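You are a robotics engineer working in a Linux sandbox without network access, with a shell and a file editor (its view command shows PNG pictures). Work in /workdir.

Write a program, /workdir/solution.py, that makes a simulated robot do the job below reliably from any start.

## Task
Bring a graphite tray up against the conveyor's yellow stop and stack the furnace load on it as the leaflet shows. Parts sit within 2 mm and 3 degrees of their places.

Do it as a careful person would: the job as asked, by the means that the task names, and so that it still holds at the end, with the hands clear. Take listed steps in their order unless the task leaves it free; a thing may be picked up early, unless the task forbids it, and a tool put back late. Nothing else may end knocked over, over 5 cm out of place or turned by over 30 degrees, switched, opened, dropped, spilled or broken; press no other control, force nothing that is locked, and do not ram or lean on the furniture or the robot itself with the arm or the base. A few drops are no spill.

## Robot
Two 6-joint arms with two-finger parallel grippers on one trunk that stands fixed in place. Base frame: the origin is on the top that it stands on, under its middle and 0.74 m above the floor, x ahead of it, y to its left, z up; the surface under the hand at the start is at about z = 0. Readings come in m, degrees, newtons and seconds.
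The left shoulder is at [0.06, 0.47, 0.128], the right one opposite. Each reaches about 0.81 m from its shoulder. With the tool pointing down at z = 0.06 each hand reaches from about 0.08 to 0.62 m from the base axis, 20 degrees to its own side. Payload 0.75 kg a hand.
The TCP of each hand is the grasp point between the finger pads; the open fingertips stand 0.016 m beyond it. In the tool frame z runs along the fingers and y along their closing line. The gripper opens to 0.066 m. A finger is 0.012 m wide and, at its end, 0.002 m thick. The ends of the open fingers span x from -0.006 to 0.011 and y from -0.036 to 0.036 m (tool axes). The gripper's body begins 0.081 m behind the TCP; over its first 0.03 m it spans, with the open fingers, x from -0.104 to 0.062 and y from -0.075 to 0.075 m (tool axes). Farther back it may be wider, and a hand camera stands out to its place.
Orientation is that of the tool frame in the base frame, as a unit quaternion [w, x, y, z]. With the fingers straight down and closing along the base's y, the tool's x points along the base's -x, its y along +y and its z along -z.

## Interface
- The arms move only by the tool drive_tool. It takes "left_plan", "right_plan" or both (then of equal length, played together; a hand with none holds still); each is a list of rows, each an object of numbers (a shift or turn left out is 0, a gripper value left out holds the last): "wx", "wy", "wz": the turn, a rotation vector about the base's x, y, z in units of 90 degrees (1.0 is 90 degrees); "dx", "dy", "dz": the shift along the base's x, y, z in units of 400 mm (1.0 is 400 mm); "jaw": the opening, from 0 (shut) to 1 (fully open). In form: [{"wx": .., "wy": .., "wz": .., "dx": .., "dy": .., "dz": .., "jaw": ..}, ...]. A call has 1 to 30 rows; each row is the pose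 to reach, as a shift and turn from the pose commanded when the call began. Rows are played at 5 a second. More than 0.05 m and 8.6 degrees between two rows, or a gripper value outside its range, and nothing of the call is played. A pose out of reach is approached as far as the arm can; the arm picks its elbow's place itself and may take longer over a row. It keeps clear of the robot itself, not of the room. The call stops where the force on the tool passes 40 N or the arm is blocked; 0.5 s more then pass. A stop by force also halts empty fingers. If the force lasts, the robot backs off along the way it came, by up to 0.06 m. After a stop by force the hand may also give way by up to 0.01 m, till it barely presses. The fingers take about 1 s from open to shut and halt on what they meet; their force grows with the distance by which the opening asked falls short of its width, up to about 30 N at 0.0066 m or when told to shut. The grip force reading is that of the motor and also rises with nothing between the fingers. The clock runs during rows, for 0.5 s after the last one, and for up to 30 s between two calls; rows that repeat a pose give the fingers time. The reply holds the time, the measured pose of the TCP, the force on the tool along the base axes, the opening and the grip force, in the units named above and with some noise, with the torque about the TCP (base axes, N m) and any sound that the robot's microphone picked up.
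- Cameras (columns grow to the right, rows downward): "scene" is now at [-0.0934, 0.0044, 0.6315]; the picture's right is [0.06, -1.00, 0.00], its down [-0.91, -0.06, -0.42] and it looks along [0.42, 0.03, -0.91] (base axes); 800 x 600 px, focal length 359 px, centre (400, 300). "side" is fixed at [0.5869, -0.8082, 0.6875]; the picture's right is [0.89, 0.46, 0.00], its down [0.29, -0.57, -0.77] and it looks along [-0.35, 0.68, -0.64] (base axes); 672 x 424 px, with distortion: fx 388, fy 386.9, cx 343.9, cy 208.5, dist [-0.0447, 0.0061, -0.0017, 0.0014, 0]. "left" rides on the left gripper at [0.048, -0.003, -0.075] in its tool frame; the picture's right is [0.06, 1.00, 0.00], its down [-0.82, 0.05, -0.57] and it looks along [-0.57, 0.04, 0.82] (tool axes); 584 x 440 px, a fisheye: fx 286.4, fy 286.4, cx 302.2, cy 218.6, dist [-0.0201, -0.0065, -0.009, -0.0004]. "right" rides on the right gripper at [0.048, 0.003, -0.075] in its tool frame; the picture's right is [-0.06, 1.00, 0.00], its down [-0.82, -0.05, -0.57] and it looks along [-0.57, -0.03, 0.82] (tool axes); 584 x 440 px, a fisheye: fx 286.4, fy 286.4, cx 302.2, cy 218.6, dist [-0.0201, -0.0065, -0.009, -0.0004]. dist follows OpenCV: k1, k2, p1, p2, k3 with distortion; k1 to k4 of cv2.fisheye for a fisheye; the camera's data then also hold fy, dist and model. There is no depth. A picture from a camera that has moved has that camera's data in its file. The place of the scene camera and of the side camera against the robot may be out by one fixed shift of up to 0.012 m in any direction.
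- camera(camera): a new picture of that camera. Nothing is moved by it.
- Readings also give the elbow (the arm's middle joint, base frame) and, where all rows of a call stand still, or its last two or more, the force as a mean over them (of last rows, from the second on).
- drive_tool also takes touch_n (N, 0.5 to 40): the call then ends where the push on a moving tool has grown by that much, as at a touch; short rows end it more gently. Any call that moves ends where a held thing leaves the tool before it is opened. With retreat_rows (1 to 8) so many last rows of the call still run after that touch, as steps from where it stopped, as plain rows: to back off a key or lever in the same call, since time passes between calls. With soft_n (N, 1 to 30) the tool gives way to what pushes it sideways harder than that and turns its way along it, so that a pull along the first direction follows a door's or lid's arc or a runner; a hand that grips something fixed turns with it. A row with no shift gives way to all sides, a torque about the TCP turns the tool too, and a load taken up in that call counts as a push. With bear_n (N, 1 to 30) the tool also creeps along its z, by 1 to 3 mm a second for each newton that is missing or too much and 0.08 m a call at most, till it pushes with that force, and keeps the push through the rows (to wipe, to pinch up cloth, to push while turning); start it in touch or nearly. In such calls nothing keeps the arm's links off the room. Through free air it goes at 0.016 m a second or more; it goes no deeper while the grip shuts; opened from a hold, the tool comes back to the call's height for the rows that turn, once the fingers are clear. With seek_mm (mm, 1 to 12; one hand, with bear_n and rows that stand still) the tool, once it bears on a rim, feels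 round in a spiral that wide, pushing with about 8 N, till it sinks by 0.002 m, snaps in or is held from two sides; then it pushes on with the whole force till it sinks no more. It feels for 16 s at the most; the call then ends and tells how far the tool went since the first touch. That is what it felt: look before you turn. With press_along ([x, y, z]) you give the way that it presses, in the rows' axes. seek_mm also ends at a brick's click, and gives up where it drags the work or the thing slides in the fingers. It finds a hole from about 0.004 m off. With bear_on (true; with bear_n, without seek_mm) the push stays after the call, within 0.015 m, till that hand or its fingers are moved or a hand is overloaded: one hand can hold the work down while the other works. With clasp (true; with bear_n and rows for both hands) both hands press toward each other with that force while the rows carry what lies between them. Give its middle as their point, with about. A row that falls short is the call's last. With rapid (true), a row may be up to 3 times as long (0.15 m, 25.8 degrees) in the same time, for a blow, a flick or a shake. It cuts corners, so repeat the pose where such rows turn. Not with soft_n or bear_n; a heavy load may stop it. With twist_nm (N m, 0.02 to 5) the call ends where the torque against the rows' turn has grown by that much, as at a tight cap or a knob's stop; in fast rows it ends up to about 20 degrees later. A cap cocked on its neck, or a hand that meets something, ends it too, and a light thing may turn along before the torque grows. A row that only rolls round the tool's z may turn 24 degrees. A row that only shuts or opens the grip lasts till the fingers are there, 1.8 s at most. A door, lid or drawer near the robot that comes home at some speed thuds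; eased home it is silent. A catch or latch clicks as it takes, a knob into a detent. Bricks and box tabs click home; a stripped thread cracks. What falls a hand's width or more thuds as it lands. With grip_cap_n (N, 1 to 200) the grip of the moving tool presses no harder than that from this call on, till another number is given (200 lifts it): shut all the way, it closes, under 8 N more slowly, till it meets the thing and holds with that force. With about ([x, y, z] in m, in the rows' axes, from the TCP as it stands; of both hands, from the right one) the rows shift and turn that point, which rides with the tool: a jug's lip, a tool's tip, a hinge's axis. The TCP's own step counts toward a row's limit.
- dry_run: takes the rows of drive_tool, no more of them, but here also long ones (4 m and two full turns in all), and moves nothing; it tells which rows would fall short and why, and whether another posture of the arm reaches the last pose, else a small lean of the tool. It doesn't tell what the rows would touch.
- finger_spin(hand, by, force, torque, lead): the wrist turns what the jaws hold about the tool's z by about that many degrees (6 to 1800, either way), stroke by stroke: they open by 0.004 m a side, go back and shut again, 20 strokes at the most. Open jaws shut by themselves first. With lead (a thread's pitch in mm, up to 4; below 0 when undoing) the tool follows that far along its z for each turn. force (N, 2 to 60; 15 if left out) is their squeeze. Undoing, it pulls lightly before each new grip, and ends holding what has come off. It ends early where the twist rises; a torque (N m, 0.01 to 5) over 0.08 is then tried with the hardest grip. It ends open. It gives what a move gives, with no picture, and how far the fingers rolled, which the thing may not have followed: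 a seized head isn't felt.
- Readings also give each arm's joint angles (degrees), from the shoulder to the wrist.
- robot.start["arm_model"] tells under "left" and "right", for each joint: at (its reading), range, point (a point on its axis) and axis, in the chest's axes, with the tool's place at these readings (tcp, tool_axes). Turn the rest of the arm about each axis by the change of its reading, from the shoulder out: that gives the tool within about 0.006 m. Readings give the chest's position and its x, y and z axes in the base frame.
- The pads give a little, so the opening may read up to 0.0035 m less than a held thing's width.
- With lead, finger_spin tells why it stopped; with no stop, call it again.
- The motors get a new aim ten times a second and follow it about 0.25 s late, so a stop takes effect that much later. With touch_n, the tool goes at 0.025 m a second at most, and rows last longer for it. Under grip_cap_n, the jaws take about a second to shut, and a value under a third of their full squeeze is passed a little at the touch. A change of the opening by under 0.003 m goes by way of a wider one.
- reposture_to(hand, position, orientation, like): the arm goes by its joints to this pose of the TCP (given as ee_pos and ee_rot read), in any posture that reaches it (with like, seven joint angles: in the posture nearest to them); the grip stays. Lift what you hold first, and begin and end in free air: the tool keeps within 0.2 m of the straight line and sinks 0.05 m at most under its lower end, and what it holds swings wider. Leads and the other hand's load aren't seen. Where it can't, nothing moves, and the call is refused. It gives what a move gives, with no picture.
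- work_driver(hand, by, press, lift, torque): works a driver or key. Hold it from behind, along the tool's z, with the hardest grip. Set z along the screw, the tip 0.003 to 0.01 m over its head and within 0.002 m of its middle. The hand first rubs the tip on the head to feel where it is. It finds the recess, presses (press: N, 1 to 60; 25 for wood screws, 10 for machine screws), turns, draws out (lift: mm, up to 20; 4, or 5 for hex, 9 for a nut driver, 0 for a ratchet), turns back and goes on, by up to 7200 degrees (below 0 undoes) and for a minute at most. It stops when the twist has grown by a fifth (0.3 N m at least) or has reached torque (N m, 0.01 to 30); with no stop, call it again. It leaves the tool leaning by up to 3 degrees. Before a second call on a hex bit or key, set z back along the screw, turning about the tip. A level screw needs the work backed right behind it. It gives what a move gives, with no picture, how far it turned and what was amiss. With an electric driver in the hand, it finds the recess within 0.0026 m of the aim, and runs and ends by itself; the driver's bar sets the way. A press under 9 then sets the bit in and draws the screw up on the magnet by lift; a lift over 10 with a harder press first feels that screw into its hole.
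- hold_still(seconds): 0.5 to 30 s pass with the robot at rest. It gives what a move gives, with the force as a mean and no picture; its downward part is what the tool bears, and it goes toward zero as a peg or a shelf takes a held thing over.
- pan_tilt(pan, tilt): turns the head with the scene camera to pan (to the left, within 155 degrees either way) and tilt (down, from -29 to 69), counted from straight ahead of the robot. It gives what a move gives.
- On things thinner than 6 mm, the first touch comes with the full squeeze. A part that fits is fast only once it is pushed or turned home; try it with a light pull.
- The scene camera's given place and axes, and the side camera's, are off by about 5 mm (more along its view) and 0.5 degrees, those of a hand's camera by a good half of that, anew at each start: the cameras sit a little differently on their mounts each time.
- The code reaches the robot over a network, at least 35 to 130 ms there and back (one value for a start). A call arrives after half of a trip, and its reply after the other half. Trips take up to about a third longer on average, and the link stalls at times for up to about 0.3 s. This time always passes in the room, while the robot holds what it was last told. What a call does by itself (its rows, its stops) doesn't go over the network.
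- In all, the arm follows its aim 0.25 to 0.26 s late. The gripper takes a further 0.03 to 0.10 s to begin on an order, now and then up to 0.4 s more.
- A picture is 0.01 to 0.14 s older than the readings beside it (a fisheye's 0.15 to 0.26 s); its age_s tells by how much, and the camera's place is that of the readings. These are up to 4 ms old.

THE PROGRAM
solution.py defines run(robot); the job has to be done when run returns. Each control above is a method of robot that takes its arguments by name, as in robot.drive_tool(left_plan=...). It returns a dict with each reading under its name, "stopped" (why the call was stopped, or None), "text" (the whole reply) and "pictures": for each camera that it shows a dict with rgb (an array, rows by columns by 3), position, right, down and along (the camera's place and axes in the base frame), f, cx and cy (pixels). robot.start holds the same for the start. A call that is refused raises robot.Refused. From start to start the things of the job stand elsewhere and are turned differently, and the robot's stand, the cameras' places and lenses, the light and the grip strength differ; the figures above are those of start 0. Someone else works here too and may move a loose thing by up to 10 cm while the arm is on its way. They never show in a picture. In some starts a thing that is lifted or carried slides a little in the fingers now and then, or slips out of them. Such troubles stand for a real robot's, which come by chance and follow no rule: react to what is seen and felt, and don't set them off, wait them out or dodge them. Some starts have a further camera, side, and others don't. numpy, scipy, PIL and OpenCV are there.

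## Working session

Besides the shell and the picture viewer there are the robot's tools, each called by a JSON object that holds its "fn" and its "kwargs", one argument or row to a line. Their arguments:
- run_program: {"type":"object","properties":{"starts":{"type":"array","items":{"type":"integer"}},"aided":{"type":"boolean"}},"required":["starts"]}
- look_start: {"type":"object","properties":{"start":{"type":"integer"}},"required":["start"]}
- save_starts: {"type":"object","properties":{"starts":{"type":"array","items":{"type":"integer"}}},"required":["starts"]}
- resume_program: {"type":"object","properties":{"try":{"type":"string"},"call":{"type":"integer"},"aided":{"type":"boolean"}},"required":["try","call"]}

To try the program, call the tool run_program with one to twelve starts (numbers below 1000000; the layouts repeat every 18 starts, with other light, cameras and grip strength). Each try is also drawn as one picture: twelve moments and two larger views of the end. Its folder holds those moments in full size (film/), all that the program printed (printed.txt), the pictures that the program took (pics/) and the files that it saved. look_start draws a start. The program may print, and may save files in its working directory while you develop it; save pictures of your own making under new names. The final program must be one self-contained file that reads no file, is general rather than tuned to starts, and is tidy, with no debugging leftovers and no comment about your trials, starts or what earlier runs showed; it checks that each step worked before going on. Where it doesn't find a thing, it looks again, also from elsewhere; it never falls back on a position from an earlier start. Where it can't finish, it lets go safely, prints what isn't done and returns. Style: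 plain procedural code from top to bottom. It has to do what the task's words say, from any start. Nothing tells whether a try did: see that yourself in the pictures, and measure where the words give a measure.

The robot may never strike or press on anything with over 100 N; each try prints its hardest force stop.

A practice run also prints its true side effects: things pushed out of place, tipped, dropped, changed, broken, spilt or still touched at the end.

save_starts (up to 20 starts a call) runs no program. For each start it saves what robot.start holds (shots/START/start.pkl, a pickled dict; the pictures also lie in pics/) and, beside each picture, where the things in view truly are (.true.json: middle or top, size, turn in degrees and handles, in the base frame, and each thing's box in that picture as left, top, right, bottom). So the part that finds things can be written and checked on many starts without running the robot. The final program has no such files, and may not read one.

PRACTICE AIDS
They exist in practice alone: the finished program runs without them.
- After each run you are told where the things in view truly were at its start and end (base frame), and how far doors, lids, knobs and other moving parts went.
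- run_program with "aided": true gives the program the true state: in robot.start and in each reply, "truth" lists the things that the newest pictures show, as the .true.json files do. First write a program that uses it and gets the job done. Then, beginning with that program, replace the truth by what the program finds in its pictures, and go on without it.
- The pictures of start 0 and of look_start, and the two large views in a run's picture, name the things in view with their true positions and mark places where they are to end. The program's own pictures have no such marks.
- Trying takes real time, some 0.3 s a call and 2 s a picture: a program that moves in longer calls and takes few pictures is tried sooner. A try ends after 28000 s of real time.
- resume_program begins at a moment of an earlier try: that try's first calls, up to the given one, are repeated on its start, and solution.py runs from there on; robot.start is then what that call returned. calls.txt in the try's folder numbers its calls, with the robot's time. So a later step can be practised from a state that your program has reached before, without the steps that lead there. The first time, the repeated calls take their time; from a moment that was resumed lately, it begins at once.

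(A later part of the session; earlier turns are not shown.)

{"fn": "run_program", "kwargs": {
  "starts": [100,101,102,103,104,105,106,107,108,109,110,111],
  "aided": true
}}

```text
start 100: the program ran to its end; ended at 1143 s after 583 calls; force stops 0; side effects: none; picture: runs/034_start100/film.png
truly, at the start (base frame, m): pocketed graphite tray middle [0.3, 0.165, 0.06], turned -89.0 degrees; pocketed graphite tray middle [0.3, 0.448, 0.06], turned -91.0 degrees; thick iron ring middle [0.13, -0.06, 0.007], turned 109.0 degrees; flanged iron bush middle [0.559, -0.374, 0.011], turned -97.0 degrees; thick iron ring middle [0.021, -0.111, 0.007], turned -164.0 degrees; flanged iron bush middle [0.398, -0.43, 0.011], turned -85.0 degrees; thick iron ring middle [0.267, -0.411, 0.007], turned -74.0 degrees; flanged iron bush middle [0.424, -0.363, 0.011], turned -84.0 degrees; thick iron ring middle [0.225, -0.093, 0.007], turned -16.0 degrees; flanged iron bush middle [0.449, -0.29, 0.011], turned -57.0 degrees; thick iron ring middle [0.28, -0.172, 0.007], turned -102.0 degrees; flanged iron bush middle [0.325, -0.113, 0.011], turned 105.0 degrees; thick iron ring middle [0.346, -0.325, 0.007], turned -107.0 degrees; flanged iron bush middle [0.332, -0.39, 0.011], turned 14.0 degrees; ceramic post middle [0.397, -0.167, 0.02], turned -159.0 degrees; ceramic post middle [0.195, -0.16, 0.02], turned 110.0 degrees
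truly, at the end (base frame, m): pocketed graphite tray middle [0.299, 0.079, 0.06], turned -90.0 degrees; pocketed graphite tray middle [0.299, 0.079, 0.098], turned -90.0 degrees; thick iron ring middle [0.347, 0.138, 0.057], turned 147.0 degrees; flanged iron bush middle [0.348, 0.079, 0.099], turned -52.0 degrees; thick iron ring middle [0.251, 0.138, 0.057], turned 173.0 degrees; flanged iron bush middle [0.252, 0.079, 0.099], turned -17.0 degrees; flanged iron bush middle [0.347, 0.138, 0.099], turned 13.0 degrees; thick iron ring middle [0.252, 0.078, 0.057], turned -8.0 degrees; flanged iron bush middle [0.348, 0.021, 0.099], turned -27.0 degrees; thick iron ring middle [0.347, 0.021, 0.057], turned -87.0 degrees; flanged iron bush middle [0.25, 0.021, 0.099], turned 99.0 degrees; thick iron ring middle [0.348, 0.079, 0.057], turned -76.0 degrees; flanged iron bush middle [0.251, 0.139, 0.099], turned 105.0 degrees; ceramic post middle [0.364, -0.025, 0.07], turned -137.0 degrees; ceramic post middle [0.365, 0.183, 0.07], turned 141.0 degrees; ceramic post middle [0.233, 0.184, 0.07], turned 149.0 degrees
[583 1143s] travel right [ 339.9 -470.   220. ] q [ -1. -95.  98.   1.  89.  -3.] miss [ 0.   -0.61 -0.1  -0.05  0.21 -0.1 ]
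The load is stacked against the stop.

start 101: the program ran to its end; ended at 1165 s after 612 calls; force stops 0; side effects: none; picture: runs/034_start101/film.png
truly, at the start (base frame, m): pocketed graphite tray middle [0.3, 0.115, 0.06], turned -89.0 degrees; pocketed graphite tray middle [0.3, 0.398, 0.06], turned -91.0 degrees; thick iron ring middle [0.064, -0.066, 0.007], turned -73.0 degrees; flanged iron bush middle [0.116, 0.093, 0.011], turned -33.0 degrees; thick iron ring middle [0.177, -0.242, 0.007], turned 112.0 degrees; flanged iron bush middle [0.441, -0.377, 0.011], turned 94.0 degrees; thick iron ring middle [0.068, -0.329, 0.007], turned -116.0 degrees; flanged iron bush middle [0.249, -0.316, 0.011], turned -99.0 degrees; thick iron ring middle [0.139, -0.067, 0.007], turned 33.0 degrees; flanged iron bush middle [0.426, -0.037, 0.011], turned 111.0 degrees; thick iron ring middle [0.396, -0.26, 0.007], turned -155.0 degrees; flanged iron bush middle [0.322, -0.324, 0.011], turned -79.0 degrees; thick iron ring middle [0.187, -0.379, 0.007], turned -2.0 degrees; flanged iron bush middle [0.6, -0.331, 0.011], turned -100.0 degrees; ceramic post middle [0.303, -0.479, 0.02], turned -36.0 degrees; ceramic post middle [0.39, -0.381, 0.02], turned -16.0 degrees
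truly, at the end (base frame, m): pocketed graphite tray middle [0.3, 0.029, 0.06], turned -90.0 degrees; pocketed graphite tray middle [0.299, 0.029, 0.098], turned -90.0 degrees; thick iron ring middle [0.251, -0.03, 0.057], turned -42.0 degrees; flanged iron bush middle [0.346, 0.088, 0.099], turned -12.0 degrees; thick iron ring middle [0.252, 0.087, 0.057], turned 51.0 degrees; flanged iron bush middle [0.252, 0.029, 0.099], turned 145.0 degrees; thick iron ring middle [0.347, -0.029, 0.057], turned 116.0 degrees; flanged iron bush middle [0.348, -0.029, 0.099], turned -92.0 degrees; flanged iron bush middle [0.251, -0.029, 0.099], turned -177.0 degrees; thick iron ring middle [0.252, 0.029, 0.057], turned -128.0 degrees; flanged iron bush middle [0.347, 0.029, 0.099], turned -48.0 degrees; thick iron ring middle [0.347, 0.029, 0.057], turned -99.0 degrees; flanged iron bush middle [0.252, 0.087, 0.099], turned -46.0 degrees; ceramic post middle [0.365, -0.075, 0.07], turned 25.0 degrees; ceramic post middle [0.234, 0.133, 0.07], turned 45.0 degrees; ceramic post middle [0.233, -0.075, 0.07], turned 28.0 degrees
[612 1165s] travel right [ 339.9 -470.   220. ] q [ -2. -94.  96.   3.  89.  -1.] miss [ 0.09 -0.62  0.13 -0.02  0.1   0.5 ]
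The load is stacked against the stop.

start 102: the program ran to its end; ended at 1094 s after 572 calls; force stops 0; side effects: none; picture: runs/034_start102/film.png
truly, at the start (base frame, m): pocketed graphite tray middle [0.3, 0.115, 0.06], turned -89.0 degrees; pocketed graphite tray middle [0.3, 0.398, 0.06], turned -91.0 degrees; thick iron ring middle [0.073, -0.224, 0.007], turned -72.0 degrees; flanged iron bush middle [0.158, -0.038, 0.011], turned -174.0 degrees; thick iron ring middle [0.197, -0.315, 0.007], turned -3.0 degrees; flanged iron bush middle [0.361, -0.176, 0.011], turned 70.0 degrees; thick iron ring middle [0.24, -0.396, 0.007], turned -81.0 degrees; flanged iron bush middle [0.554, -0.16, 0.011], turned 36.0 degrees; thick iron ring middle [0.195, -0.154, 0.007], turned -49.0 degrees; flanged iron bush middle [0.135, -0.319, 0.011], turned -31.0 degrees; thick iron ring middle [0.213, -0.254, 0.007], turned 144.0 degrees; flanged iron bush middle [0.339, -0.303, 0.011], turned -83.0 degrees; thick iron ring middle [0.283, -0.296, 0.007], turned 158.0 degrees; flanged iron bush middle [0.36, -0.357, 0.011], turned -47.0 degrees; ceramic post middle [0.492, -0.324, 0.02], turned 153.0 degrees; ceramic post middle [0.489, -0.094, 0.02], turned 55.0 degrees
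truly, at the end (base frame, m): pocketed graphite tray middle [0.3, 0.029, 0.06], turned -90.0 degrees; pocketed graphite tray middle [0.3, 0.029, 0.098], turned -90.0 degrees; thick iron ring middle [0.252, 0.029, 0.057], turned -98.0 degrees; flanged iron bush middle [0.348, 0.089, 0.099], turned 128.0 degrees; thick iron ring middle [0.349, -0.028, 0.057], turned 5.0 degrees; flanged iron bush middle [0.347, 0.028, 0.099], turned 85.0 degrees; thick iron ring middle [0.251, -0.028, 0.057], turned -31.0 degrees; flanged iron bush middle [0.251, 0.029, 0.099], turned 67.0 degrees; thick iron ring middle [0.349, 0.088, 0.057], turned -46.0 degrees; flanged iron bush middle [0.251, -0.03, 0.099], turned -25.0 degrees; thick iron ring middle [0.347, 0.029, 0.057], turned 141.0 degrees; flanged iron bush middle [0.251, 0.087, 0.099], turned -40.0 degrees; flanged iron bush middle [0.348, -0.029, 0.099], turned -12.0 degrees; ceramic post middle [0.365, 0.134, 0.07], turned -111.0 degrees; ceramic post middle [0.365, -0.075, 0.07], turned 77.0 degrees; ceramic post middle [0.234, -0.074, 0.07], turned 52.0 degrees
[572 1094s] travel right [ 340.1 -470.1  220. ] q [ -0. -94.  96.   1.  87.  -2.] miss [ 0.12 -0.43 -0.56  0.08  0.36  0.19]
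The load is stacked against the stop.

start 103: the program ran to its end; ended at 1100 s after 599 calls; force stops 0; side effects: none; picture: runs/034_start103/film.png
truly, at the start (base frame, m): pocketed graphite tray middle [0.3, 0.115, 0.06], turned -89.0 degrees; pocketed graphite tray middle [0.3, 0.398, 0.06], turned -91.0 degrees; thick iron ring middle [0.098, 0.011, 0.007], turned 66.0 degrees; flanged iron bush middle [0.182, -0.166, 0.011], turned 0.0 degrees; thick iron ring middle [0.158, -0.308, 0.007], turned 51.0 degrees; flanged iron bush middle [0.302, -0.438, 0.011], turned 173.0 degrees; thick iron ring middle [0.236, -0.226, 0.007], turned -15.0 degrees; flanged iron bush middle [0.344, -0.493, 0.011], turned 47.0 degrees; thick iron ring middle [0.398, -0.24, 0.007], turned 49.0 degrees; flanged iron bush middle [0.422, 0.1, 0.011], turned -72.0 degrees; thick iron ring middle [0.239, -0.283, 0.007], turned -175.0 degrees; flanged iron bush middle [0.129, -0.23, 0.011], turned 64.0 degrees; thick iron ring middle [0.399, -0.3, 0.007], turned 150.0 degrees; flanged iron bush middle [0.213, -0.482, 0.011], turned -157.0 degrees; ceramic post middle [0.433, -0.492, 0.02], turned 47.0 degrees; ceramic post middle [0.522, -0.384, 0.02], turned -4.0 degrees
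truly, at the end (base frame, m): pocketed graphite tray middle [0.3, 0.03, 0.06], turned -90.0 degrees; pocketed graphite tray middle [0.3, 0.03, 0.098], turned -91.0 degrees; thick iron ring middle [0.252, -0.029, 0.057], turned 113.0 degrees; flanged iron bush middle [0.252, 0.089, 0.099], turned 2.0 degrees; thick iron ring middle [0.348, -0.029, 0.057], turned -47.0 degrees; flanged iron bush middle [0.348, -0.028, 0.099], turned -147.0 degrees; thick iron ring middle [0.252, 0.087, 0.057], turned 0.0 degrees; flanged iron bush middle [0.348, 0.03, 0.099], turned 106.0 degrees; thick iron ring middle [0.349, 0.029, 0.057], turned 106.0 degrees; flanged iron bush middle [0.348, 0.088, 0.099], turned -125.0 degrees; thick iron ring middle [0.253, 0.031, 0.057], turned -150.0 degrees; flanged iron bush middle [0.252, 0.03, 0.099], turned 57.0 degrees; thick iron ring middle [0.349, 0.088, 0.057], turned -171.0 degrees; flanged iron bush middle [0.251, -0.029, 0.099], turned -134.0 degrees; ceramic post middle [0.234, -0.075, 0.07], turned 159.0 degrees; ceramic post middle [0.367, 0.133, 0.07], turned 102.0 degrees
[599 1100s] travel right [ 340.1 -470.1  220. ] q [  1. -94.  96.  -3.  88.   3.] miss [-0.24 -0.41 -0.28  0.22  0.2  -0.12]
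The load is stacked against the stop.

start 104: the program ran to its end; ended at 1150 s after 608 calls; force stops 0; side effects: none; picture: runs/034_start104/film.png
truly, at the start (base frame, m): pocketed graphite tray middle [0.302, 0.121, 0.06], turned -89.0 degrees; pocketed graphite tray middle [0.3, 0.398, 0.06], turned -91.0 degrees; thick iron ring middle [0.083, -0.087, 0.007], turned -101.0 degrees; flanged iron bush middle [0.258, -0.382, 0.011], turned -112.0 degrees; thick iron ring middle [0.151, -0.131, 0.007], turned 180.0 degrees; flanged iron bush middle [0.172, -0.021, 0.011], turned -38.0 degrees; thick iron ring middle [0.221, -0.314, 0.007], turned -77.0 degrees; flanged iron bush middle [0.567, -0.25, 0.011], turned 120.0 degrees; thick iron ring middle [0.263, -0.192, 0.007], turned -161.0 degrees; flanged iron bush middle [0.381, -0.363, 0.011], turned 110.0 degrees; thick iron ring middle [0.316, -0.274, 0.007], turned -178.0 degrees; flanged iron bush middle [0.566, -0.316, 0.011], turned 59.0 degrees; thick iron ring middle [0.368, -0.218, 0.007], turned -34.0 degrees; flanged iron bush middle [0.141, -0.227, 0.011], turned -30.0 degrees; ceramic post middle [0.305, -0.134, 0.02], turned -151.0 degrees; ceramic post middle [0.445, -0.123, 0.02], turned -114.0 degrees
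truly, at the end (base frame, m): pocketed graphite tray middle [0.3, 0.029, 0.06], turned -90.0 degrees; pocketed graphite tray middle [0.299, 0.03, 0.098], turned -90.0 degrees; thick iron ring middle [0.348, 0.087, 0.057], turned -102.0 degrees; flanged iron bush middle [0.252, -0.029, 0.099], turned -68.0 degrees; thick iron ring middle [0.252, 0.087, 0.057], turned 172.0 degrees; flanged iron bush middle [0.348, 0.088, 0.099], turned -96.0 degrees; thick iron ring middle [0.252, -0.028, 0.057], turned -63.0 degrees; flanged iron bush middle [0.251, 0.029, 0.099], turned 165.0 degrees; thick iron ring middle [0.253, 0.029, 0.057], turned -139.0 degrees; flanged iron bush middle [0.251, 0.087, 0.099], turned 163.0 degrees; thick iron ring middle [0.348, 0.029, 0.057], turned -148.0 degrees; flanged iron bush middle [0.347, 0.029, 0.099], turned 100.0 degrees; thick iron ring middle [0.348, -0.029, 0.057], turned -12.0 degrees; flanged iron bush middle [0.347, -0.029, 0.099], turned -52.0 degrees; ceramic post middle [0.233, 0.133, 0.07], turned -159.0 degrees; ceramic post middle [0.366, 0.133, 0.07], turned -39.0 degrees
[608 1150s] travel right [ 340.  -469.9  220. ] q [ -2. -94.  96.   5.  88.  -4.] miss [-0.03 -0.66  0.06  0.01  0.17  0.25]
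The load is stacked against the stop.

start 105: the program ran to its end; ended at 1017 s after 539 calls; force stops 0; side effects: none; picture: runs/034_start105/film.png
truly, at the start (base frame, m): pocketed graphite tray middle [0.3, 0.115, 0.06], turned -89.0 degrees; pocketed graphite tray middle [0.3, 0.398, 0.06], turned -91.0 degrees; thick iron ring middle [0.345, -0.2, 0.007], turned 81.0 degrees; flanged iron bush middle [0.077, -0.278, 0.011], turned 59.0 degrees; thick iron ring middle [0.258, -0.197, 0.007], turned 20.0 degrees; flanged iron bush middle [0.525, -0.222, 0.011], turned -51.0 degrees; thick iron ring middle [0.189, -0.271, 0.007], turned -114.0 degrees; flanged iron bush middle [0.145, -0.2, 0.011], turned -122.0 degrees; thick iron ring middle [0.396, -0.142, 0.007], turned -40.0 degrees; flanged iron bush middle [0.385, -0.5, 0.011], turned 110.0 degrees; thick iron ring middle [0.412, -0.212, 0.007], turned -127.0 degrees; flanged iron bush middle [0.464, -0.379, 0.011], turned 131.0 degrees; thick iron ring middle [0.369, -0.369, 0.007], turned 173.0 degrees; flanged iron bush middle [0.423, -0.301, 0.011], turned 143.0 degrees; ceramic post middle [0.11, 0.022, 0.02], turned 143.0 degrees; ceramic post middle [0.597, -0.387, 0.02], turned 68.0 degrees
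truly, at the end (base frame, m): pocketed graphite tray middle [0.299, 0.029, 0.06], turned -90.0 degrees; pocketed graphite tray middle [0.299, 0.029, 0.098], turned -90.0 degrees; thick iron ring middle [0.348, 0.089, 0.057], turned 104.0 degrees; flanged iron bush middle [0.251, -0.029, 0.099], turned 35.0 degrees; thick iron ring middle [0.348, 0.03, 0.057], turned 19.0 degrees; flanged iron bush middle [0.346, 0.086, 0.099], turned -8.0 degrees; thick iron ring middle [0.347, -0.028, 0.057], turned -113.0 degrees; flanged iron bush middle [0.347, 0.028, 0.099], turned -137.0 degrees; flanged iron bush middle [0.346, -0.029, 0.099], turned 168.0 degrees; thick iron ring middle [0.251, 0.029, 0.057], turned -104.0 degrees; flanged iron bush middle [0.251, 0.087, 0.099], turned -170.0 degrees; thick iron ring middle [0.252, 0.088, 0.057], turned -120.0 degrees; flanged iron bush middle [0.25, 0.029, 0.099], turned 179.0 degrees; ceramic post middle [0.365, 0.134, 0.07], turned 106.0 degrees; ceramic post middle [0.234, 0.133, 0.07], turned 129.0 degrees; ceramic post middle [0.364, -0.075, 0.07], turned -142.0 degrees
[539 1017s] travel right [ 340.1 -470.1  220. ] q [ -3. -94.  96.   5.  89.   1.] miss [-0.18 -0.26 -0.44  0.18  0.55  0.12]
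The load is stacked against the stop.

start 106: the program ran to its end; ended at 1693 s after 924 calls; force stops 0; side effects: none; picture: runs/034_start106/film.png
truly, at the start (base frame, m): pocketed graphite tray middle [0.3, 0.065, 0.06], turned -89.0 degrees; pocketed graphite tray middle [0.3, 0.348, 0.06], turned -91.0 degrees; thick iron ring middle [0.257, -0.312, 0.007], turned 30.0 degrees; flanged iron bush middle [0.109, -0.122, 0.011], turned -87.0 degrees; thick iron ring middle [0.13, -0.3, 0.007], turned -17.0 degrees; flanged iron bush middle [0.421, -0.401, 0.011], turned -13.0 degrees; thick iron ring middle [0.208, -0.405, 0.007], turned -103.0 degrees; flanged iron bush middle [0.287, -0.454, 0.011], turned 63.0 degrees; thick iron ring middle [0.161, -0.202, 0.007], turned -84.0 degrees; flanged iron bush middle [0.226, -0.25, 0.011], turned 9.0 degrees; thick iron ring middle [0.359, -0.315, 0.007], turned -13.0 degrees; flanged iron bush middle [0.329, -0.234, 0.011], turned -156.0 degrees; thick iron ring middle [0.291, -0.394, 0.007], turned -162.0 degrees; flanged iron bush middle [0.436, -0.077, 0.011], turned 167.0 degrees; ceramic post middle [0.47, -0.182, 0.02], turned 72.0 degrees; ceramic post middle [0.405, -0.252, 0.02], turned -176.0 degrees
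truly, at the end (base frame, m): pocketed graphite tray middle [0.301, -0.021, 0.06], turned -90.0 degrees; pocketed graphite tray middle [0.3, -0.02, 0.098], turned -90.0 degrees; thick iron ring middle [0.348, -0.02, 0.057], turned 45.0 degrees; flanged iron bush middle [0.349, 0.038, 0.099], turned -47.0 degrees; thick iron ring middle [0.349, -0.079, 0.057], turned -35.0 degrees; flanged iron bush middle [0.349, -0.021, 0.099], turned 26.0 degrees; thick iron ring middle [0.253, -0.078, 0.057], turned -66.0 degrees; flanged iron bush middle [0.252, -0.02, 0.099], turned 115.0 degrees; thick iron ring middle [0.253, 0.037, 0.057], turned -85.0 degrees; flanged iron bush middle [0.348, -0.078, 0.099], turned 8.0 degrees; thick iron ring middle [0.348, 0.036, 0.057], turned 16.0 degrees; flanged iron bush middle [0.253, 0.038, 0.099], turned -100.0 degrees; thick iron ring middle [0.253, -0.022, 0.057], turned -110.0 degrees; flanged iron bush middle [0.252, -0.078, 0.099], turned -117.0 degrees; ceramic post middle [0.234, -0.124, 0.07], turned 110.0 degrees; ceramic post middle [0.367, 0.083, 0.07], turned -146.0 degrees
[924 1693s] travel right [ 340.  -469.9  220. ] q [ -1. -94.  96.   1.  89.   2.] miss [ 0.21 -0.67  0.65  0.03 -0.49  0.05]
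The load is stacked against the stop.

start 107: the program ran to its end; ended at 987 s after 520 calls; force stops 0; side effects: none; picture: runs/034_start107/film.png
truly, at the start (base frame, m): pocketed graphite tray middle [0.3, 0.115, 0.06], turned -89.0 degrees; pocketed graphite tray middle [0.3, 0.398, 0.06], turned -91.0 degrees; thick iron ring middle [0.061, -0.089, 0.007], turned -127.0 degrees; flanged iron bush middle [0.559, -0.122, 0.011], turned -44.0 degrees; thick iron ring middle [0.048, -0.193, 0.007], turned 4.0 degrees; flanged iron bush middle [0.56, -0.339, 0.011], turned -133.0 degrees; thick iron ring middle [0.201, -0.354, 0.007], turned 93.0 degrees; flanged iron bush middle [0.252, -0.297, 0.011], turned -17.0 degrees; thick iron ring middle [0.347, -0.189, 0.007], turned 148.0 degrees; flanged iron bush middle [0.355, -0.388, 0.011], turned 3.0 degrees; thick iron ring middle [0.23, -0.16, 0.007], turned -178.0 degrees; flanged iron bush middle [0.472, -0.4, 0.011], turned -93.0 degrees; thick iron ring middle [0.313, -0.293, 0.007], turned -14.0 degrees; flanged iron bush middle [0.089, -0.347, 0.011], turned 107.0 degrees; ceramic post middle [0.449, -0.28, 0.02], turned 122.0 degrees; ceramic post middle [0.309, -0.47, 0.02], turned -114.0 degrees
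truly, at the end (base frame, m): pocketed graphite tray middle [0.3, 0.029, 0.06], turned -90.0 degrees; pocketed graphite tray middle [0.3, 0.029, 0.098], turned -90.0 degrees; thick iron ring middle [0.253, -0.029, 0.057], turned -39.0 degrees; flanged iron bush middle [0.252, 0.087, 0.099], turned -6.0 degrees; thick iron ring middle [0.252, 0.028, 0.057], turned -18.0 degrees; flanged iron bush middle [0.348, 0.086, 0.099], turned -87.0 degrees; thick iron ring middle [0.348, -0.029, 0.057], turned 26.0 degrees; flanged iron bush middle [0.251, 0.029, 0.099], turned 5.0 degrees; thick iron ring middle [0.253, 0.088, 0.057], turned 172.0 degrees; flanged iron bush middle [0.349, 0.029, 0.099], turned 49.0 degrees; thick iron ring middle [0.349, 0.088, 0.057], turned -166.0 degrees; flanged iron bush middle [0.349, -0.028, 0.099], turned -40.0 degrees; thick iron ring middle [0.349, 0.029, 0.057], turned 15.0 degrees; flanged iron bush middle [0.252, -0.029, 0.099], turned 17.0 degrees; ceramic post middle [0.234, 0.133, 0.07], turned 160.0 degrees; ceramic post middle [0.366, 0.134, 0.07], turned -9.0 degrees
[520 986s] travel right [ 340.2 -470.   220. ] q [  1. -94.  97.  -2.  88.  -3.] miss [ 0.16 -0.61  0.06  0.25  0.23  0.27]
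The load is stacked against the stop.

start 108: the program ran to its end; ended at 1003 s after 548 calls; force stops 0; side effects: none; picture: runs/034_start108/film.png
truly, at the start (base frame, m): pocketed graphite tray middle [0.3, 0.115, 0.06], turned -89.0 degrees; pocketed graphite tray middle [0.3, 0.398, 0.06], turned -91.0 degrees; thick iron ring middle [0.259, -0.205, 0.007], turned -65.0 degrees; flanged iron bush middle [0.482, -0.214, 0.011], turned -36.0 degrees; thick iron ring middle [0.132, -0.152, 0.007], turned 174.0 degrees; flanged iron bush middle [0.133, -0.36, 0.011], turned 28.0 degrees; thick iron ring middle [0.241, -0.386, 0.007], turned -3.0 degrees; flanged iron bush middle [0.524, -0.361, 0.011], turned 65.0 degrees; thick iron ring middle [0.382, -0.226, 0.007], turned 37.0 degrees; flanged iron bush middle [0.475, -0.48, 0.011], turned -104.0 degrees; thick iron ring middle [0.411, -0.164, 0.007], turned 154.0 degrees; flanged iron bush middle [0.156, -0.229, 0.011], turned -54.0 degrees; thick iron ring middle [0.374, -0.313, 0.007], turned 77.0 degrees; flanged iron bush middle [0.434, -0.37, 0.011], turned -7.0 degrees; ceramic post middle [0.318, -0.312, 0.02], turned -16.0 degrees; ceramic post middle [0.318, -0.37, 0.02], turned -54.0 degrees
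truly, at the end (base frame, m): pocketed graphite tray middle [0.3, 0.03, 0.06], turned -90.0 degrees; pocketed graphite tray middle [0.301, 0.029, 0.098], turned -90.0 degrees; thick iron ring middle [0.349, 0.03, 0.057], turned -66.0 degrees; flanged iron bush middle [0.252, 0.028, 0.099], turned -4.0 degrees; thick iron ring middle [0.347, 0.089, 0.057], turned -155.0 degrees; flanged iron bush middle [0.252, -0.029, 0.099], turned 109.0 degrees; thick iron ring middle [0.252, -0.029, 0.057], turned 33.0 degrees; flanged iron bush middle [0.253, 0.087, 0.099], turned 124.0 degrees; thick iron ring middle [0.252, 0.029, 0.057], turned 57.0 degrees; flanged iron bush middle [0.349, 0.028, 0.099], turned -48.0 degrees; thick iron ring middle [0.348, -0.03, 0.057], turned 139.0 degrees; flanged iron bush middle [0.348, -0.029, 0.099], turned -70.0 degrees; thick iron ring middle [0.252, 0.087, 0.057], turned 121.0 degrees; flanged iron bush middle [0.348, 0.087, 0.099], turned 37.0 degrees; ceramic post middle [0.366, 0.133, 0.07], turned 65.0 degrees; ceramic post middle [0.366, -0.075, 0.07], turned -1.0 degrees
[548 1003s] travel right [ 339.9 -470.1  220. ] q [ -4. -94.  96.   8.  88.   1.] miss [-0.14 -0.49  0.06  0.05  0.15 -0.01]
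The load is stacked against the stop.

start 109: the program ran to its end; ended at 1022 s after 557 calls; force stops 0; side effects: none; picture: runs/034_start109/film.png
truly, at the start (base frame, m): pocketed graphite tray middle [0.301, 0.131, 0.06], turned -90.0 degrees; pocketed graphite tray middle [0.3, 0.398, 0.06], turned -91.0 degrees; thick iron ring middle [0.112, -0.181, 0.007], turned -156.0 degrees; flanged iron bush middle [0.407, -0.139, 0.011], turned -103.0 degrees; thick iron ring middle [0.227, -0.298, 0.007], turned 14.0 degrees; flanged iron bush middle [0.553, -0.199, 0.011], turned -36.0 degrees; thick iron ring middle [0.165, -0.34, 0.007], turned 158.0 degrees; flanged iron bush middle [0.141, -0.079, 0.011], turned 14.0 degrees; thick iron ring middle [0.339, -0.176, 0.007], turned -91.0 degrees; flanged iron bush middle [0.43, -0.28, 0.011], turned 25.0 degrees; thick iron ring middle [0.251, -0.241, 0.007], turned -174.0 degrees; flanged iron bush middle [0.42, -0.014, 0.011], turned -117.0 degrees; thick iron ring middle [0.322, -0.251, 0.007], turned -130.0 degrees; flanged iron bush middle [0.174, -0.401, 0.011], turned -168.0 degrees; ceramic post middle [0.378, -0.302, 0.02], turned 89.0 degrees; ceramic post middle [0.323, -0.436, 0.02], turned 31.0 degrees
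truly, at the end (base frame, m): pocketed graphite tray middle [0.3, 0.03, 0.06], turned -90.0 degrees; pocketed graphite tray middle [0.3, 0.029, 0.098], turned -90.0 degrees; thick iron ring middle [0.347, 0.028, 0.057], turned -172.0 degrees; flanged iron bush middle [0.347, -0.029, 0.099], turned -155.0 degrees; thick iron ring middle [0.347, -0.03, 0.057], turned 23.0 degrees; flanged iron bush middle [0.252, 0.087, 0.099], turned 1.0 degrees; thick iron ring middle [0.251, -0.03, 0.057], turned 174.0 degrees; flanged iron bush middle [0.348, 0.086, 0.099], turned 47.0 degrees; thick iron ring middle [0.348, 0.088, 0.057], turned -75.0 degrees; flanged iron bush middle [0.251, 0.028, 0.099], turned 71.0 degrees; thick iron ring middle [0.252, 0.087, 0.057], turned -158.0 degrees; flanged iron bush middle [0.347, 0.029, 0.099], turned -66.0 degrees; thick iron ring middle [0.252, 0.028, 0.057], turned -101.0 degrees; flanged iron bush middle [0.251, -0.029, 0.099], turned 155.0 degrees; ceramic post middle [0.233, -0.075, 0.07], turned 143.0 degrees; ceramic post middle [0.365, -0.075, 0.07], turned 92.0 degrees
[557 1022s] travel right [ 340.2 -470.1  220. ] q [ -3. -94.  96.   4.  89.  -6.] miss [ 0.11 -0.55  0.07  0.22  0.13  0.19]
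The load is stacked against the stop.

start 110: the program ran to its end; ended at 1102 s after 587 calls; force stops 0; side effects: none; picture: runs/034_start110/film.png
truly, at the start (base frame, m): pocketed graphite tray middle [0.3, 0.115, 0.06], turned -89.0 degrees; pocketed graphite tray middle [0.3, 0.398, 0.06], turned -91.0 degrees; thick iron ring middle [0.164, -0.165, 0.007], turned -174.0 degrees; flanged iron bush middle [0.571, -0.225, 0.011], turned -143.0 degrees; thick iron ring middle [0.127, -0.242, 0.007], turned -179.0 degrees; flanged iron bush middle [0.292, -0.408, 0.011], turned 163.0 degrees; thick iron ring middle [0.26, -0.287, 0.007], turned -168.0 degrees; flanged iron bush middle [0.521, -0.304, 0.011], turned 30.0 degrees; thick iron ring middle [0.387, -0.189, 0.007], turned -68.0 degrees; flanged iron bush middle [0.349, -0.49, 0.011], turned -112.0 degrees; thick iron ring middle [0.295, -0.159, 0.007], turned -37.0 degrees; flanged iron bush middle [0.548, -0.125, 0.011], turned -28.0 degrees; thick iron ring middle [0.466, -0.341, 0.007], turned 75.0 degrees; flanged iron bush middle [0.094, -0.145, 0.011], turned 109.0 degrees; ceramic post middle [0.245, -0.129, 0.02], turned -69.0 degrees; ceramic post middle [0.392, -0.138, 0.02], turned 55.0 degrees
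truly, at the end (base frame, m): pocketed graphite tray middle [0.3, 0.029, 0.06], turned -90.0 degrees; pocketed graphite tray middle [0.3, 0.03, 0.098], turned -90.0 degrees; thick iron ring middle [0.348, 0.03, 0.057], turned 170.0 degrees; flanged iron bush middle [0.348, 0.031, 0.099], turned -84.0 degrees; thick iron ring middle [0.348, -0.029, 0.057], turned 158.0 degrees; flanged iron bush middle [0.252, 0.03, 0.099], turned -146.0 degrees; flanged iron bush middle [0.251, 0.087, 0.099], turned 83.0 degrees; thick iron ring middle [0.252, 0.087, 0.057], turned -32.0 degrees; flanged iron bush middle [0.348, -0.029, 0.099], turned -38.0 degrees; flanged iron bush middle [0.253, -0.029, 0.099], turned 69.0 degrees; thick iron ring middle [0.348, 0.087, 0.057], turned 121.0 degrees; flanged iron bush middle [0.348, 0.088, 0.099], turned 132.0 degrees; ceramic post middle [0.233, -0.075, 0.07], turned -90.0 degrees; ceramic post middle [0.234, 0.134, 0.07], turned 47.0 degrees; ceramic post middle [0.366, 0.134, 0.07], turned 43.0 degrees; ceramic post middle [0.365, -0.074, 0.07], turned -112.0 degrees
[587 1102s] travel right [ 339.9 -470.   220. ] q [ -1. -94.  96.   1.  89.  -4.] miss [ 0.3  -0.6  -0.   -0.08  0.08  0.19]
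The load is stacked against the stop.

start 111: the program ran to its end; ended at 990 s after 531 calls; force stops 0; side effects: none; picture: runs/034_start111/film.png
truly, at the start (base frame, m): pocketed graphite tray middle [0.3, 0.115, 0.06], turned -89.0 degrees; pocketed graphite tray middle [0.3, 0.398, 0.06], turned -91.0 degrees; thick iron ring middle [0.048, -0.081, 0.007], turned -107.0 degrees; flanged iron bush middle [0.169, 0.15, 0.011], turned 71.0 degrees; thick iron ring middle [0.177, -0.225, 0.007], turned -144.0 degrees; flanged iron bush middle [0.353, -0.226, 0.011], turned 31.0 degrees; thick iron ring middle [0.191, -0.392, 0.007], turned -3.0 degrees; flanged iron bush middle [0.61, -0.364, 0.011], turned -179.0 degrees; thick iron ring middle [0.241, -0.219, 0.007], turned -96.0 degrees; flanged iron bush middle [0.612, -0.294, 0.011], turned -81.0 degrees; thick iron ring middle [0.22, -0.157, 0.007], turned -163.0 degrees; flanged iron bush middle [0.55, -0.208, 0.011], turned -109.0 degrees; thick iron ring middle [0.265, -0.355, 0.007], turned -149.0 degrees; flanged iron bush middle [0.566, -0.153, 0.011], turned -66.0 degrees; ceramic post middle [0.372, -0.316, 0.02], turned -64.0 degrees; ceramic post middle [0.31, -0.147, 0.02], turned -92.0 degrees
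truly, at the end (base frame, m): pocketed graphite tray middle [0.299, 0.029, 0.06], turned -90.0 degrees; pocketed graphite tray middle [0.299, 0.029, 0.098], turned -90.0 degrees; flanged iron bush middle [0.347, 0.088, 0.099], turned 20.0 degrees; thick iron ring middle [0.347, 0.031, 0.057], turned -135.0 degrees; flanged iron bush middle [0.251, 0.028, 0.099], turned 54.0 degrees; thick iron ring middle [0.347, -0.03, 0.057], turned -72.0 degrees; flanged iron bush middle [0.348, 0.029, 0.099], turned -134.0 degrees; thick iron ring middle [0.251, 0.088, 0.057], turned -90.0 degrees; flanged iron bush middle [0.348, -0.029, 0.099], turned -20.0 degrees; thick iron ring middle [0.347, 0.088, 0.057], turned -157.0 degrees; flanged iron bush middle [0.252, 0.088, 0.099], turned -68.0 degrees; thick iron ring middle [0.25, 0.029, 0.057], turned -105.0 degrees; flanged iron bush middle [0.25, -0.029, 0.099], turned -29.0 degrees; ceramic post middle [0.365, 0.133, 0.07], turned 19.0 degrees; ceramic post middle [0.365, -0.075, 0.07], turned -114.0 degrees; ceramic post middle [0.233, 0.133, 0.07], turned 169.0 degrees
[531 990s] travel right [ 340.2 -469.9  220. ] q [ -2. -94.  96.   2.  88.   2.] miss [-0.26 -0.55  0.15  0.15  0.08  0.03]
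The load is stacked against the stop.
```

```bash
cd /workdir; for f in runs/034_start*/log.txt; do echo == $f; grep -E "Setback|REDO|GAUGE|hook" $f | cut -c1-170; done; python tmp/chk.py runs/034_start* | cut -c1-170
```

```text
== runs/034_start100/log.txt
Setback: the ring has slipped out of the right hand.
[392 763s] GAUGE True [-0.66  0.13 -0.13  0.23] lower [-0.52 -0.1 ]
[569 1111s] GAUGE True [-0.58  0.02 -0.06  0.13] lower [-0.52 -0.1 ]
[581 1136s] GAUGE True [-0.58  0.11 -0.06  0.21] lower [-0.52 -0.1 ]
== runs/034_start101/log.txt
Setback: the right hand missed the ring.
Setback: the ring is no longer where it was.
Setback: the right hand missed the ring.
Setback: the ring is no longer where it was.
[400 776s]   OFF post [ -66. -104.] REDO 1 2.05 4 [0.8  1.89] [0. 0.] None
[462 877s] GAUGE True [-0.55 -0.7   0.09 -0.43] lower [-0.63 -0.27]
[598 1135s] GAUGE True [-0.6  -0.81  0.04 -0.54] lower [-0.63 -0.27]
[610 1159s] GAUGE True [-0.67 -0.79 -0.03 -0.51] lower [-0.63 -0.27]
== runs/034_start102/log.txt
Setback: the ring is no longer where it was.
Setback: the ring is no longer where it was.
[418 793s] GAUGE True [0.19 0.64 0.33 0.24] lower [-0.14  0.41]
[558 1063s] GAUGE True [-0.3   0.19 -0.15 -0.22] lower [-0.14  0.41]
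[570 1088s] GAUGE True [-0.21  0.14 -0.07 -0.27] lower [-0.14  0.41]
== runs/034_start103/log.txt
Setback: the left arm was stopped (stopped in row 8 (left hand): the held thing left the tool; the commanded pose is now the measured one).
Setback: the ring is no longer where it was.
Setback: the right arm was stopped (stopped in row 2 (right hand): the held thing left the tool; the commanded pose is now the measured one).
Setback: the post has been moved.
[454 824s] GAUGE True [ 0.26 -0.06 -0.18 -0.3 ] lower [0.44 0.25]
[587 1074s] GAUGE True [-0.16  0.4  -0.6   0.15] lower [0.44 0.25]
[597 1093s] GAUGE True [-0.13  0.42 -0.56  0.17] lower [0.44 0.25]
== runs/034_start104/log.txt
Setback: the post does not go into its place.
[432 806s] GAUGE True [-0.06  0.04 -0.27  0.03] lower [ 0.21 -0.  ]
[563 1058s] GAUGE True [-0.67  0.5  -0.88  0.5 ] lower [ 0.21 -0.  ]
[572 1075s]   OFF bush [48. 58.] REDO 1 2.48 4 [-0.66  1.1 ] [-0.55  0.4  -1.09  0.66] ([347, 88, 99], 0, -98.0)
[596 1122s] GAUGE True [-0.62  0.57 -0.83  0.57] lower [ 0.21 -0.  ]
[606 1143s] GAUGE True [-0.62  0.59 -0.83  0.59] lower [ 0.21 -0.  ]
== runs/034_start105/log.txt
[381 710s] GAUGE True [-0.65  0.71 -0.47  0.62] lower [-0.18  0.09]
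[527 989s] GAUGE True [-0.58  0.34 -0.4   0.25] lower [-0.18  0.09]
[537 1010s] GAUGE True [-0.58  0.34 -0.4   0.25] lower [-0.18  0.09]
== runs/034_start106/log.txt
Setback: the right arm was stopped (stopped in row 12 (right hand): the held thing left the tool; the commanded pose is now the measured one).
[383 674s] GAUGE True [ 0.4   0.83 -0.17  0.78] lower [0.57 0.05]
Setback: the left arm was stopped (stopped in row 12 (left hand): the held thing left the tool; the commanded pose is now the measured one).
[566 1024s] GAUGE True [ 0.33  0.83 -0.23  0.78] lower [0.57 0.05]
[577 1042s]   OFF bush [-48.  58.] REDO 1 2.10 4 [0.24 0.4 ] [0.95 1.33 0.29 1.21] ([253, 38, 99], 0, -130.0)
[614 1117s] GAUGE True [ 0.31  0.88 -0.25  0.82] lower [0.57 0.05]
[625 1136s]   OFF bush [-48.  58.] REDO 2 2.82 4 [-0.71  1.43] [0.93 1.38 0.27 1.25] ([252, 40, 99], 0, -121.0)
[659 1203s] GAUGE True [ 0.38  1.22 -0.18  1.16] lower [0.57 0.05]
[680 1241s]   OFF bush [48. 58.] REDO 1 1.85 6 [-0.42  1.1 ] [1.08 0.63 0.42 0.65] ([348, 39, 99], 0, -52.0)
[680 1241s]   OFF bush [-48.  58.] REDO 3 2.42 5 [-0.63  0.59] [1.09 1.79 0.43 1.66] ([252, 39, 99], 0, -113.0)
[680 1241s]   OFF bush [-48.   0.] REDO 1 1.71 12 [ 0.74 -0.51] [ 0.39  1.8  -0.18  1.67] ([253, -20, 99], 0, 130.0)
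[680 1241s]   OFF bush [-48. -58.] REDO 1 1.66 10 [-0.01 -0.22] [-0.31  1.8  -0.79  1.67] ([252, -78, 99], 0, -126.0)
[773 1402s] GAUGE True [ 0.27  0.99 -0.3   0.94] lower [0.57 0.05]
[784 1420s]   OFF bush [-48.  58.] REDO 4 2.76 4 [-0.96  1.37] [0.73 1.36 0.07 1.23] ([252, 40, 99], 0, -105.0)
Setback: the parts do not stay in their places.
[809 1469s] GAUGE True [ 0.42  1.25 -0.14  1.2 ] lower [0.57 0.05]
[818 1486s]   OFF bush [48. 58.] REDO 2 2.04 5 [-0.42  1.17] [0.97 0.79 0.31 0.82] ([348, 39, 99], 0, -53.0)
[843 1535s] GAUGE True [ 0.16  1.44 -0.4   1.39] lower [0.57 0.05]
[858 1562s]   OFF bush [48. 58.] REDO 3 2.54 4 [-0.54  1.37] [ 0.6   1.08 -0.06  1.1 ] ([348, 39, 99], 0, -53.0)
[858 1562s]   OFF bush [-48.   0.] REDO 2 1.91 8 [-0.85 -0.24] [ 0.16  1.81 -0.4   1.68] ([251, -20, 99], 0, 123.0)
[908 1658s] GAUGE True [ 0.15  1.06 -0.42  1.  ] lower [0.57 0.05]
[922 1686s] GAUGE True [ 0.13  1.11 -0.43  1.06] lower [0.57 0.05]
== runs/034_start107/log.txt
[369 690s] GAUGE True [-0.06 -0.   -0.81  0.08] lower [ 0.75 -0.09]
[508 960s] GAUGE True [ 0.15  0.07 -0.6   0.16] lower [ 0.75 -0.09]
[518 980s] GAUGE True [ 0.09  0.11 -0.65  0.2 ] lower [ 0.75 -0.09]
== runs/034_start108/log.txt
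[406 728s] GAUGE True [ 0.89 -0.81  0.17 -0.65] lower [ 0.74 -0.16]
[536 976s] GAUGE True [ 0.56 -0.59 -0.17 -0.43] lower [ 0.74 -0.16]
[546 996s] GAUGE True [ 0.51 -0.59 -0.22 -0.43] lower [ 0.74 -0.16]
== runs/034_start109/log.txt
[392 712s] GAUGE True [-0.13 -0.57  0.29 -0.11] lower [-0.42 -0.46]
[545 996s] GAUGE True [-0.23 -0.8   0.19 -0.34] lower [-0.42 -0.46]
[555 1015s] GAUGE True [-0.22 -0.81  0.2  -0.35] lower [-0.42 -0.46]
== runs/034_start110/log.txt
[387 726s] GAUGE True [0.14 0.65 0.3  0.7 ] lower [-0.15 -0.06]
Setback: the right arm was stopped (stopped in row 12 (right hand): the held thing left the tool; the commanded pose is now the measured one).
Setback: the right arm was stopped (stopped in row 12 (right hand): the held thing left the tool; the commanded pose is now the measured one).
Setback: the right hand missed the bush.
[569 1066s] GAUGE True [-0.33  0.76 -0.18  0.82] lower [-0.15 -0.06]
[585 1096s] GAUGE True [-0.2   0.76 -0.04  0.82] lower [-0.15 -0.06]
== runs/034_start111/log.txt
[387 705s] GAUGE True [-0.58 -0.74 -0.2  -0.58] lower [-0.37 -0.15]
[519 963s] GAUGE True [-0.65 -0.64 -0.27 -0.49] lower [-0.37 -0.15]
[529 983s] GAUGE True [-0.7  -0.54 -0.32 -0.39] lower [-0.37 -0.15]
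034_start100 lower [-1.  0.] ring [0.33 0.17] post [-0.5  0. ] upper [0. 0.] bush [0.33 0.5 ] bushL [0.33 0.5 ] max 2.0 ['post unseen', 'post unseen']
034_start101 lower [0. 0.] ring [-0.67  0.  ] post [-0.5  0. ] upper [-1.  0.] bush [0.33 0.17] bushL [-0.67  0.17] max 2.2 ['post unseen', 'post unseen']
034_start102 lower [0. 0.] ring [0.   0.83] post [-1.   0.5] upper [0. 0.] bush [-0.67  0.  ] bushL [-0.67  0.  ] max 2.0 ['post unseen', 'post unseen']
034_start103 lower [0. 1.] ring [ 0.5 -0.5] post [ 0.5 -1. ] upper [0. 0.] bush [-0.17  0.  ] bushL [-0.17  0.  ] max 1.4 ['post unseen', 'post unseen']
034_start104 lower [0. 0.] ring [0.17 0.17] post [-0.5  0. ] upper [-1.  1.] bush [ 0.33 -0.83] bushL [-0.67  0.17] max 1.0 ['post unseen', 'post unseen']
034_start105 lower [-1.  0.] ring [0.5  0.67] post [0.5 0.5] upper [0. 0.] bush [-0.5  -0.33] bushL [-0.5  -0.33] max 1.4 ['post unseen', 'post unseen']
034_start106 lower [1. 0.] ring [-0.33  0.  ] post [-0.33  0.67] upper [-1.  1.] bush [ 0.5  -0.17] bushL [-0.5   0.83] max 1.4 ['post unseen']
034_start107 lower [0. 0.] ring [0.67 0.17] post [0.  0.5] upper [0. 0.] bush [0.17 0.  ] bushL [0.17 0.  ] max 1.4 ['post unseen', 'post unseen']
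034_start108 lower [0. 1.] ring [ 0.   -0.67] post [ 0. -1.] upper [ 1. -1.] bush [-0.67 -0.33] bushL [ 0.33 -1.33] max 2.2 ['post unseen', 'post unseen']
034_start109 lower [0. 1.] ring [-0.5 -1.5] post [-1. -1.] upper [ 0. -1.] bush [-0.67 -0.33] bushL [-0.67 -1.33] max 2.2 ['post unseen', 'post unseen']
034_start110 lower [0. 0.] ring [0. 0.] post [-0.33  0.67] upper [0. 1.] bush [ 0.   -0.33] bushL [0.   0.67] max 2.0 ['post unseen']
034_start111 lower [-1.  0.] ring [-0.17  0.5 ] post [0. 0.] upper [0. 0.] bush [0.33 0.17] bushL [0.33 0.17] max 1.4 ['post unseen', 'post unseen']
ring [ 0.04 -0.01] [0.63 0.96]
post [-0.27  0.04] [0.59 0.71]
upper [-0.17  0.08] [0.55 0.64]
bush [-0.06 -0.12] [0.72 0.69]
bushL [-0.22 -0.04] [0.71 0.89]
```

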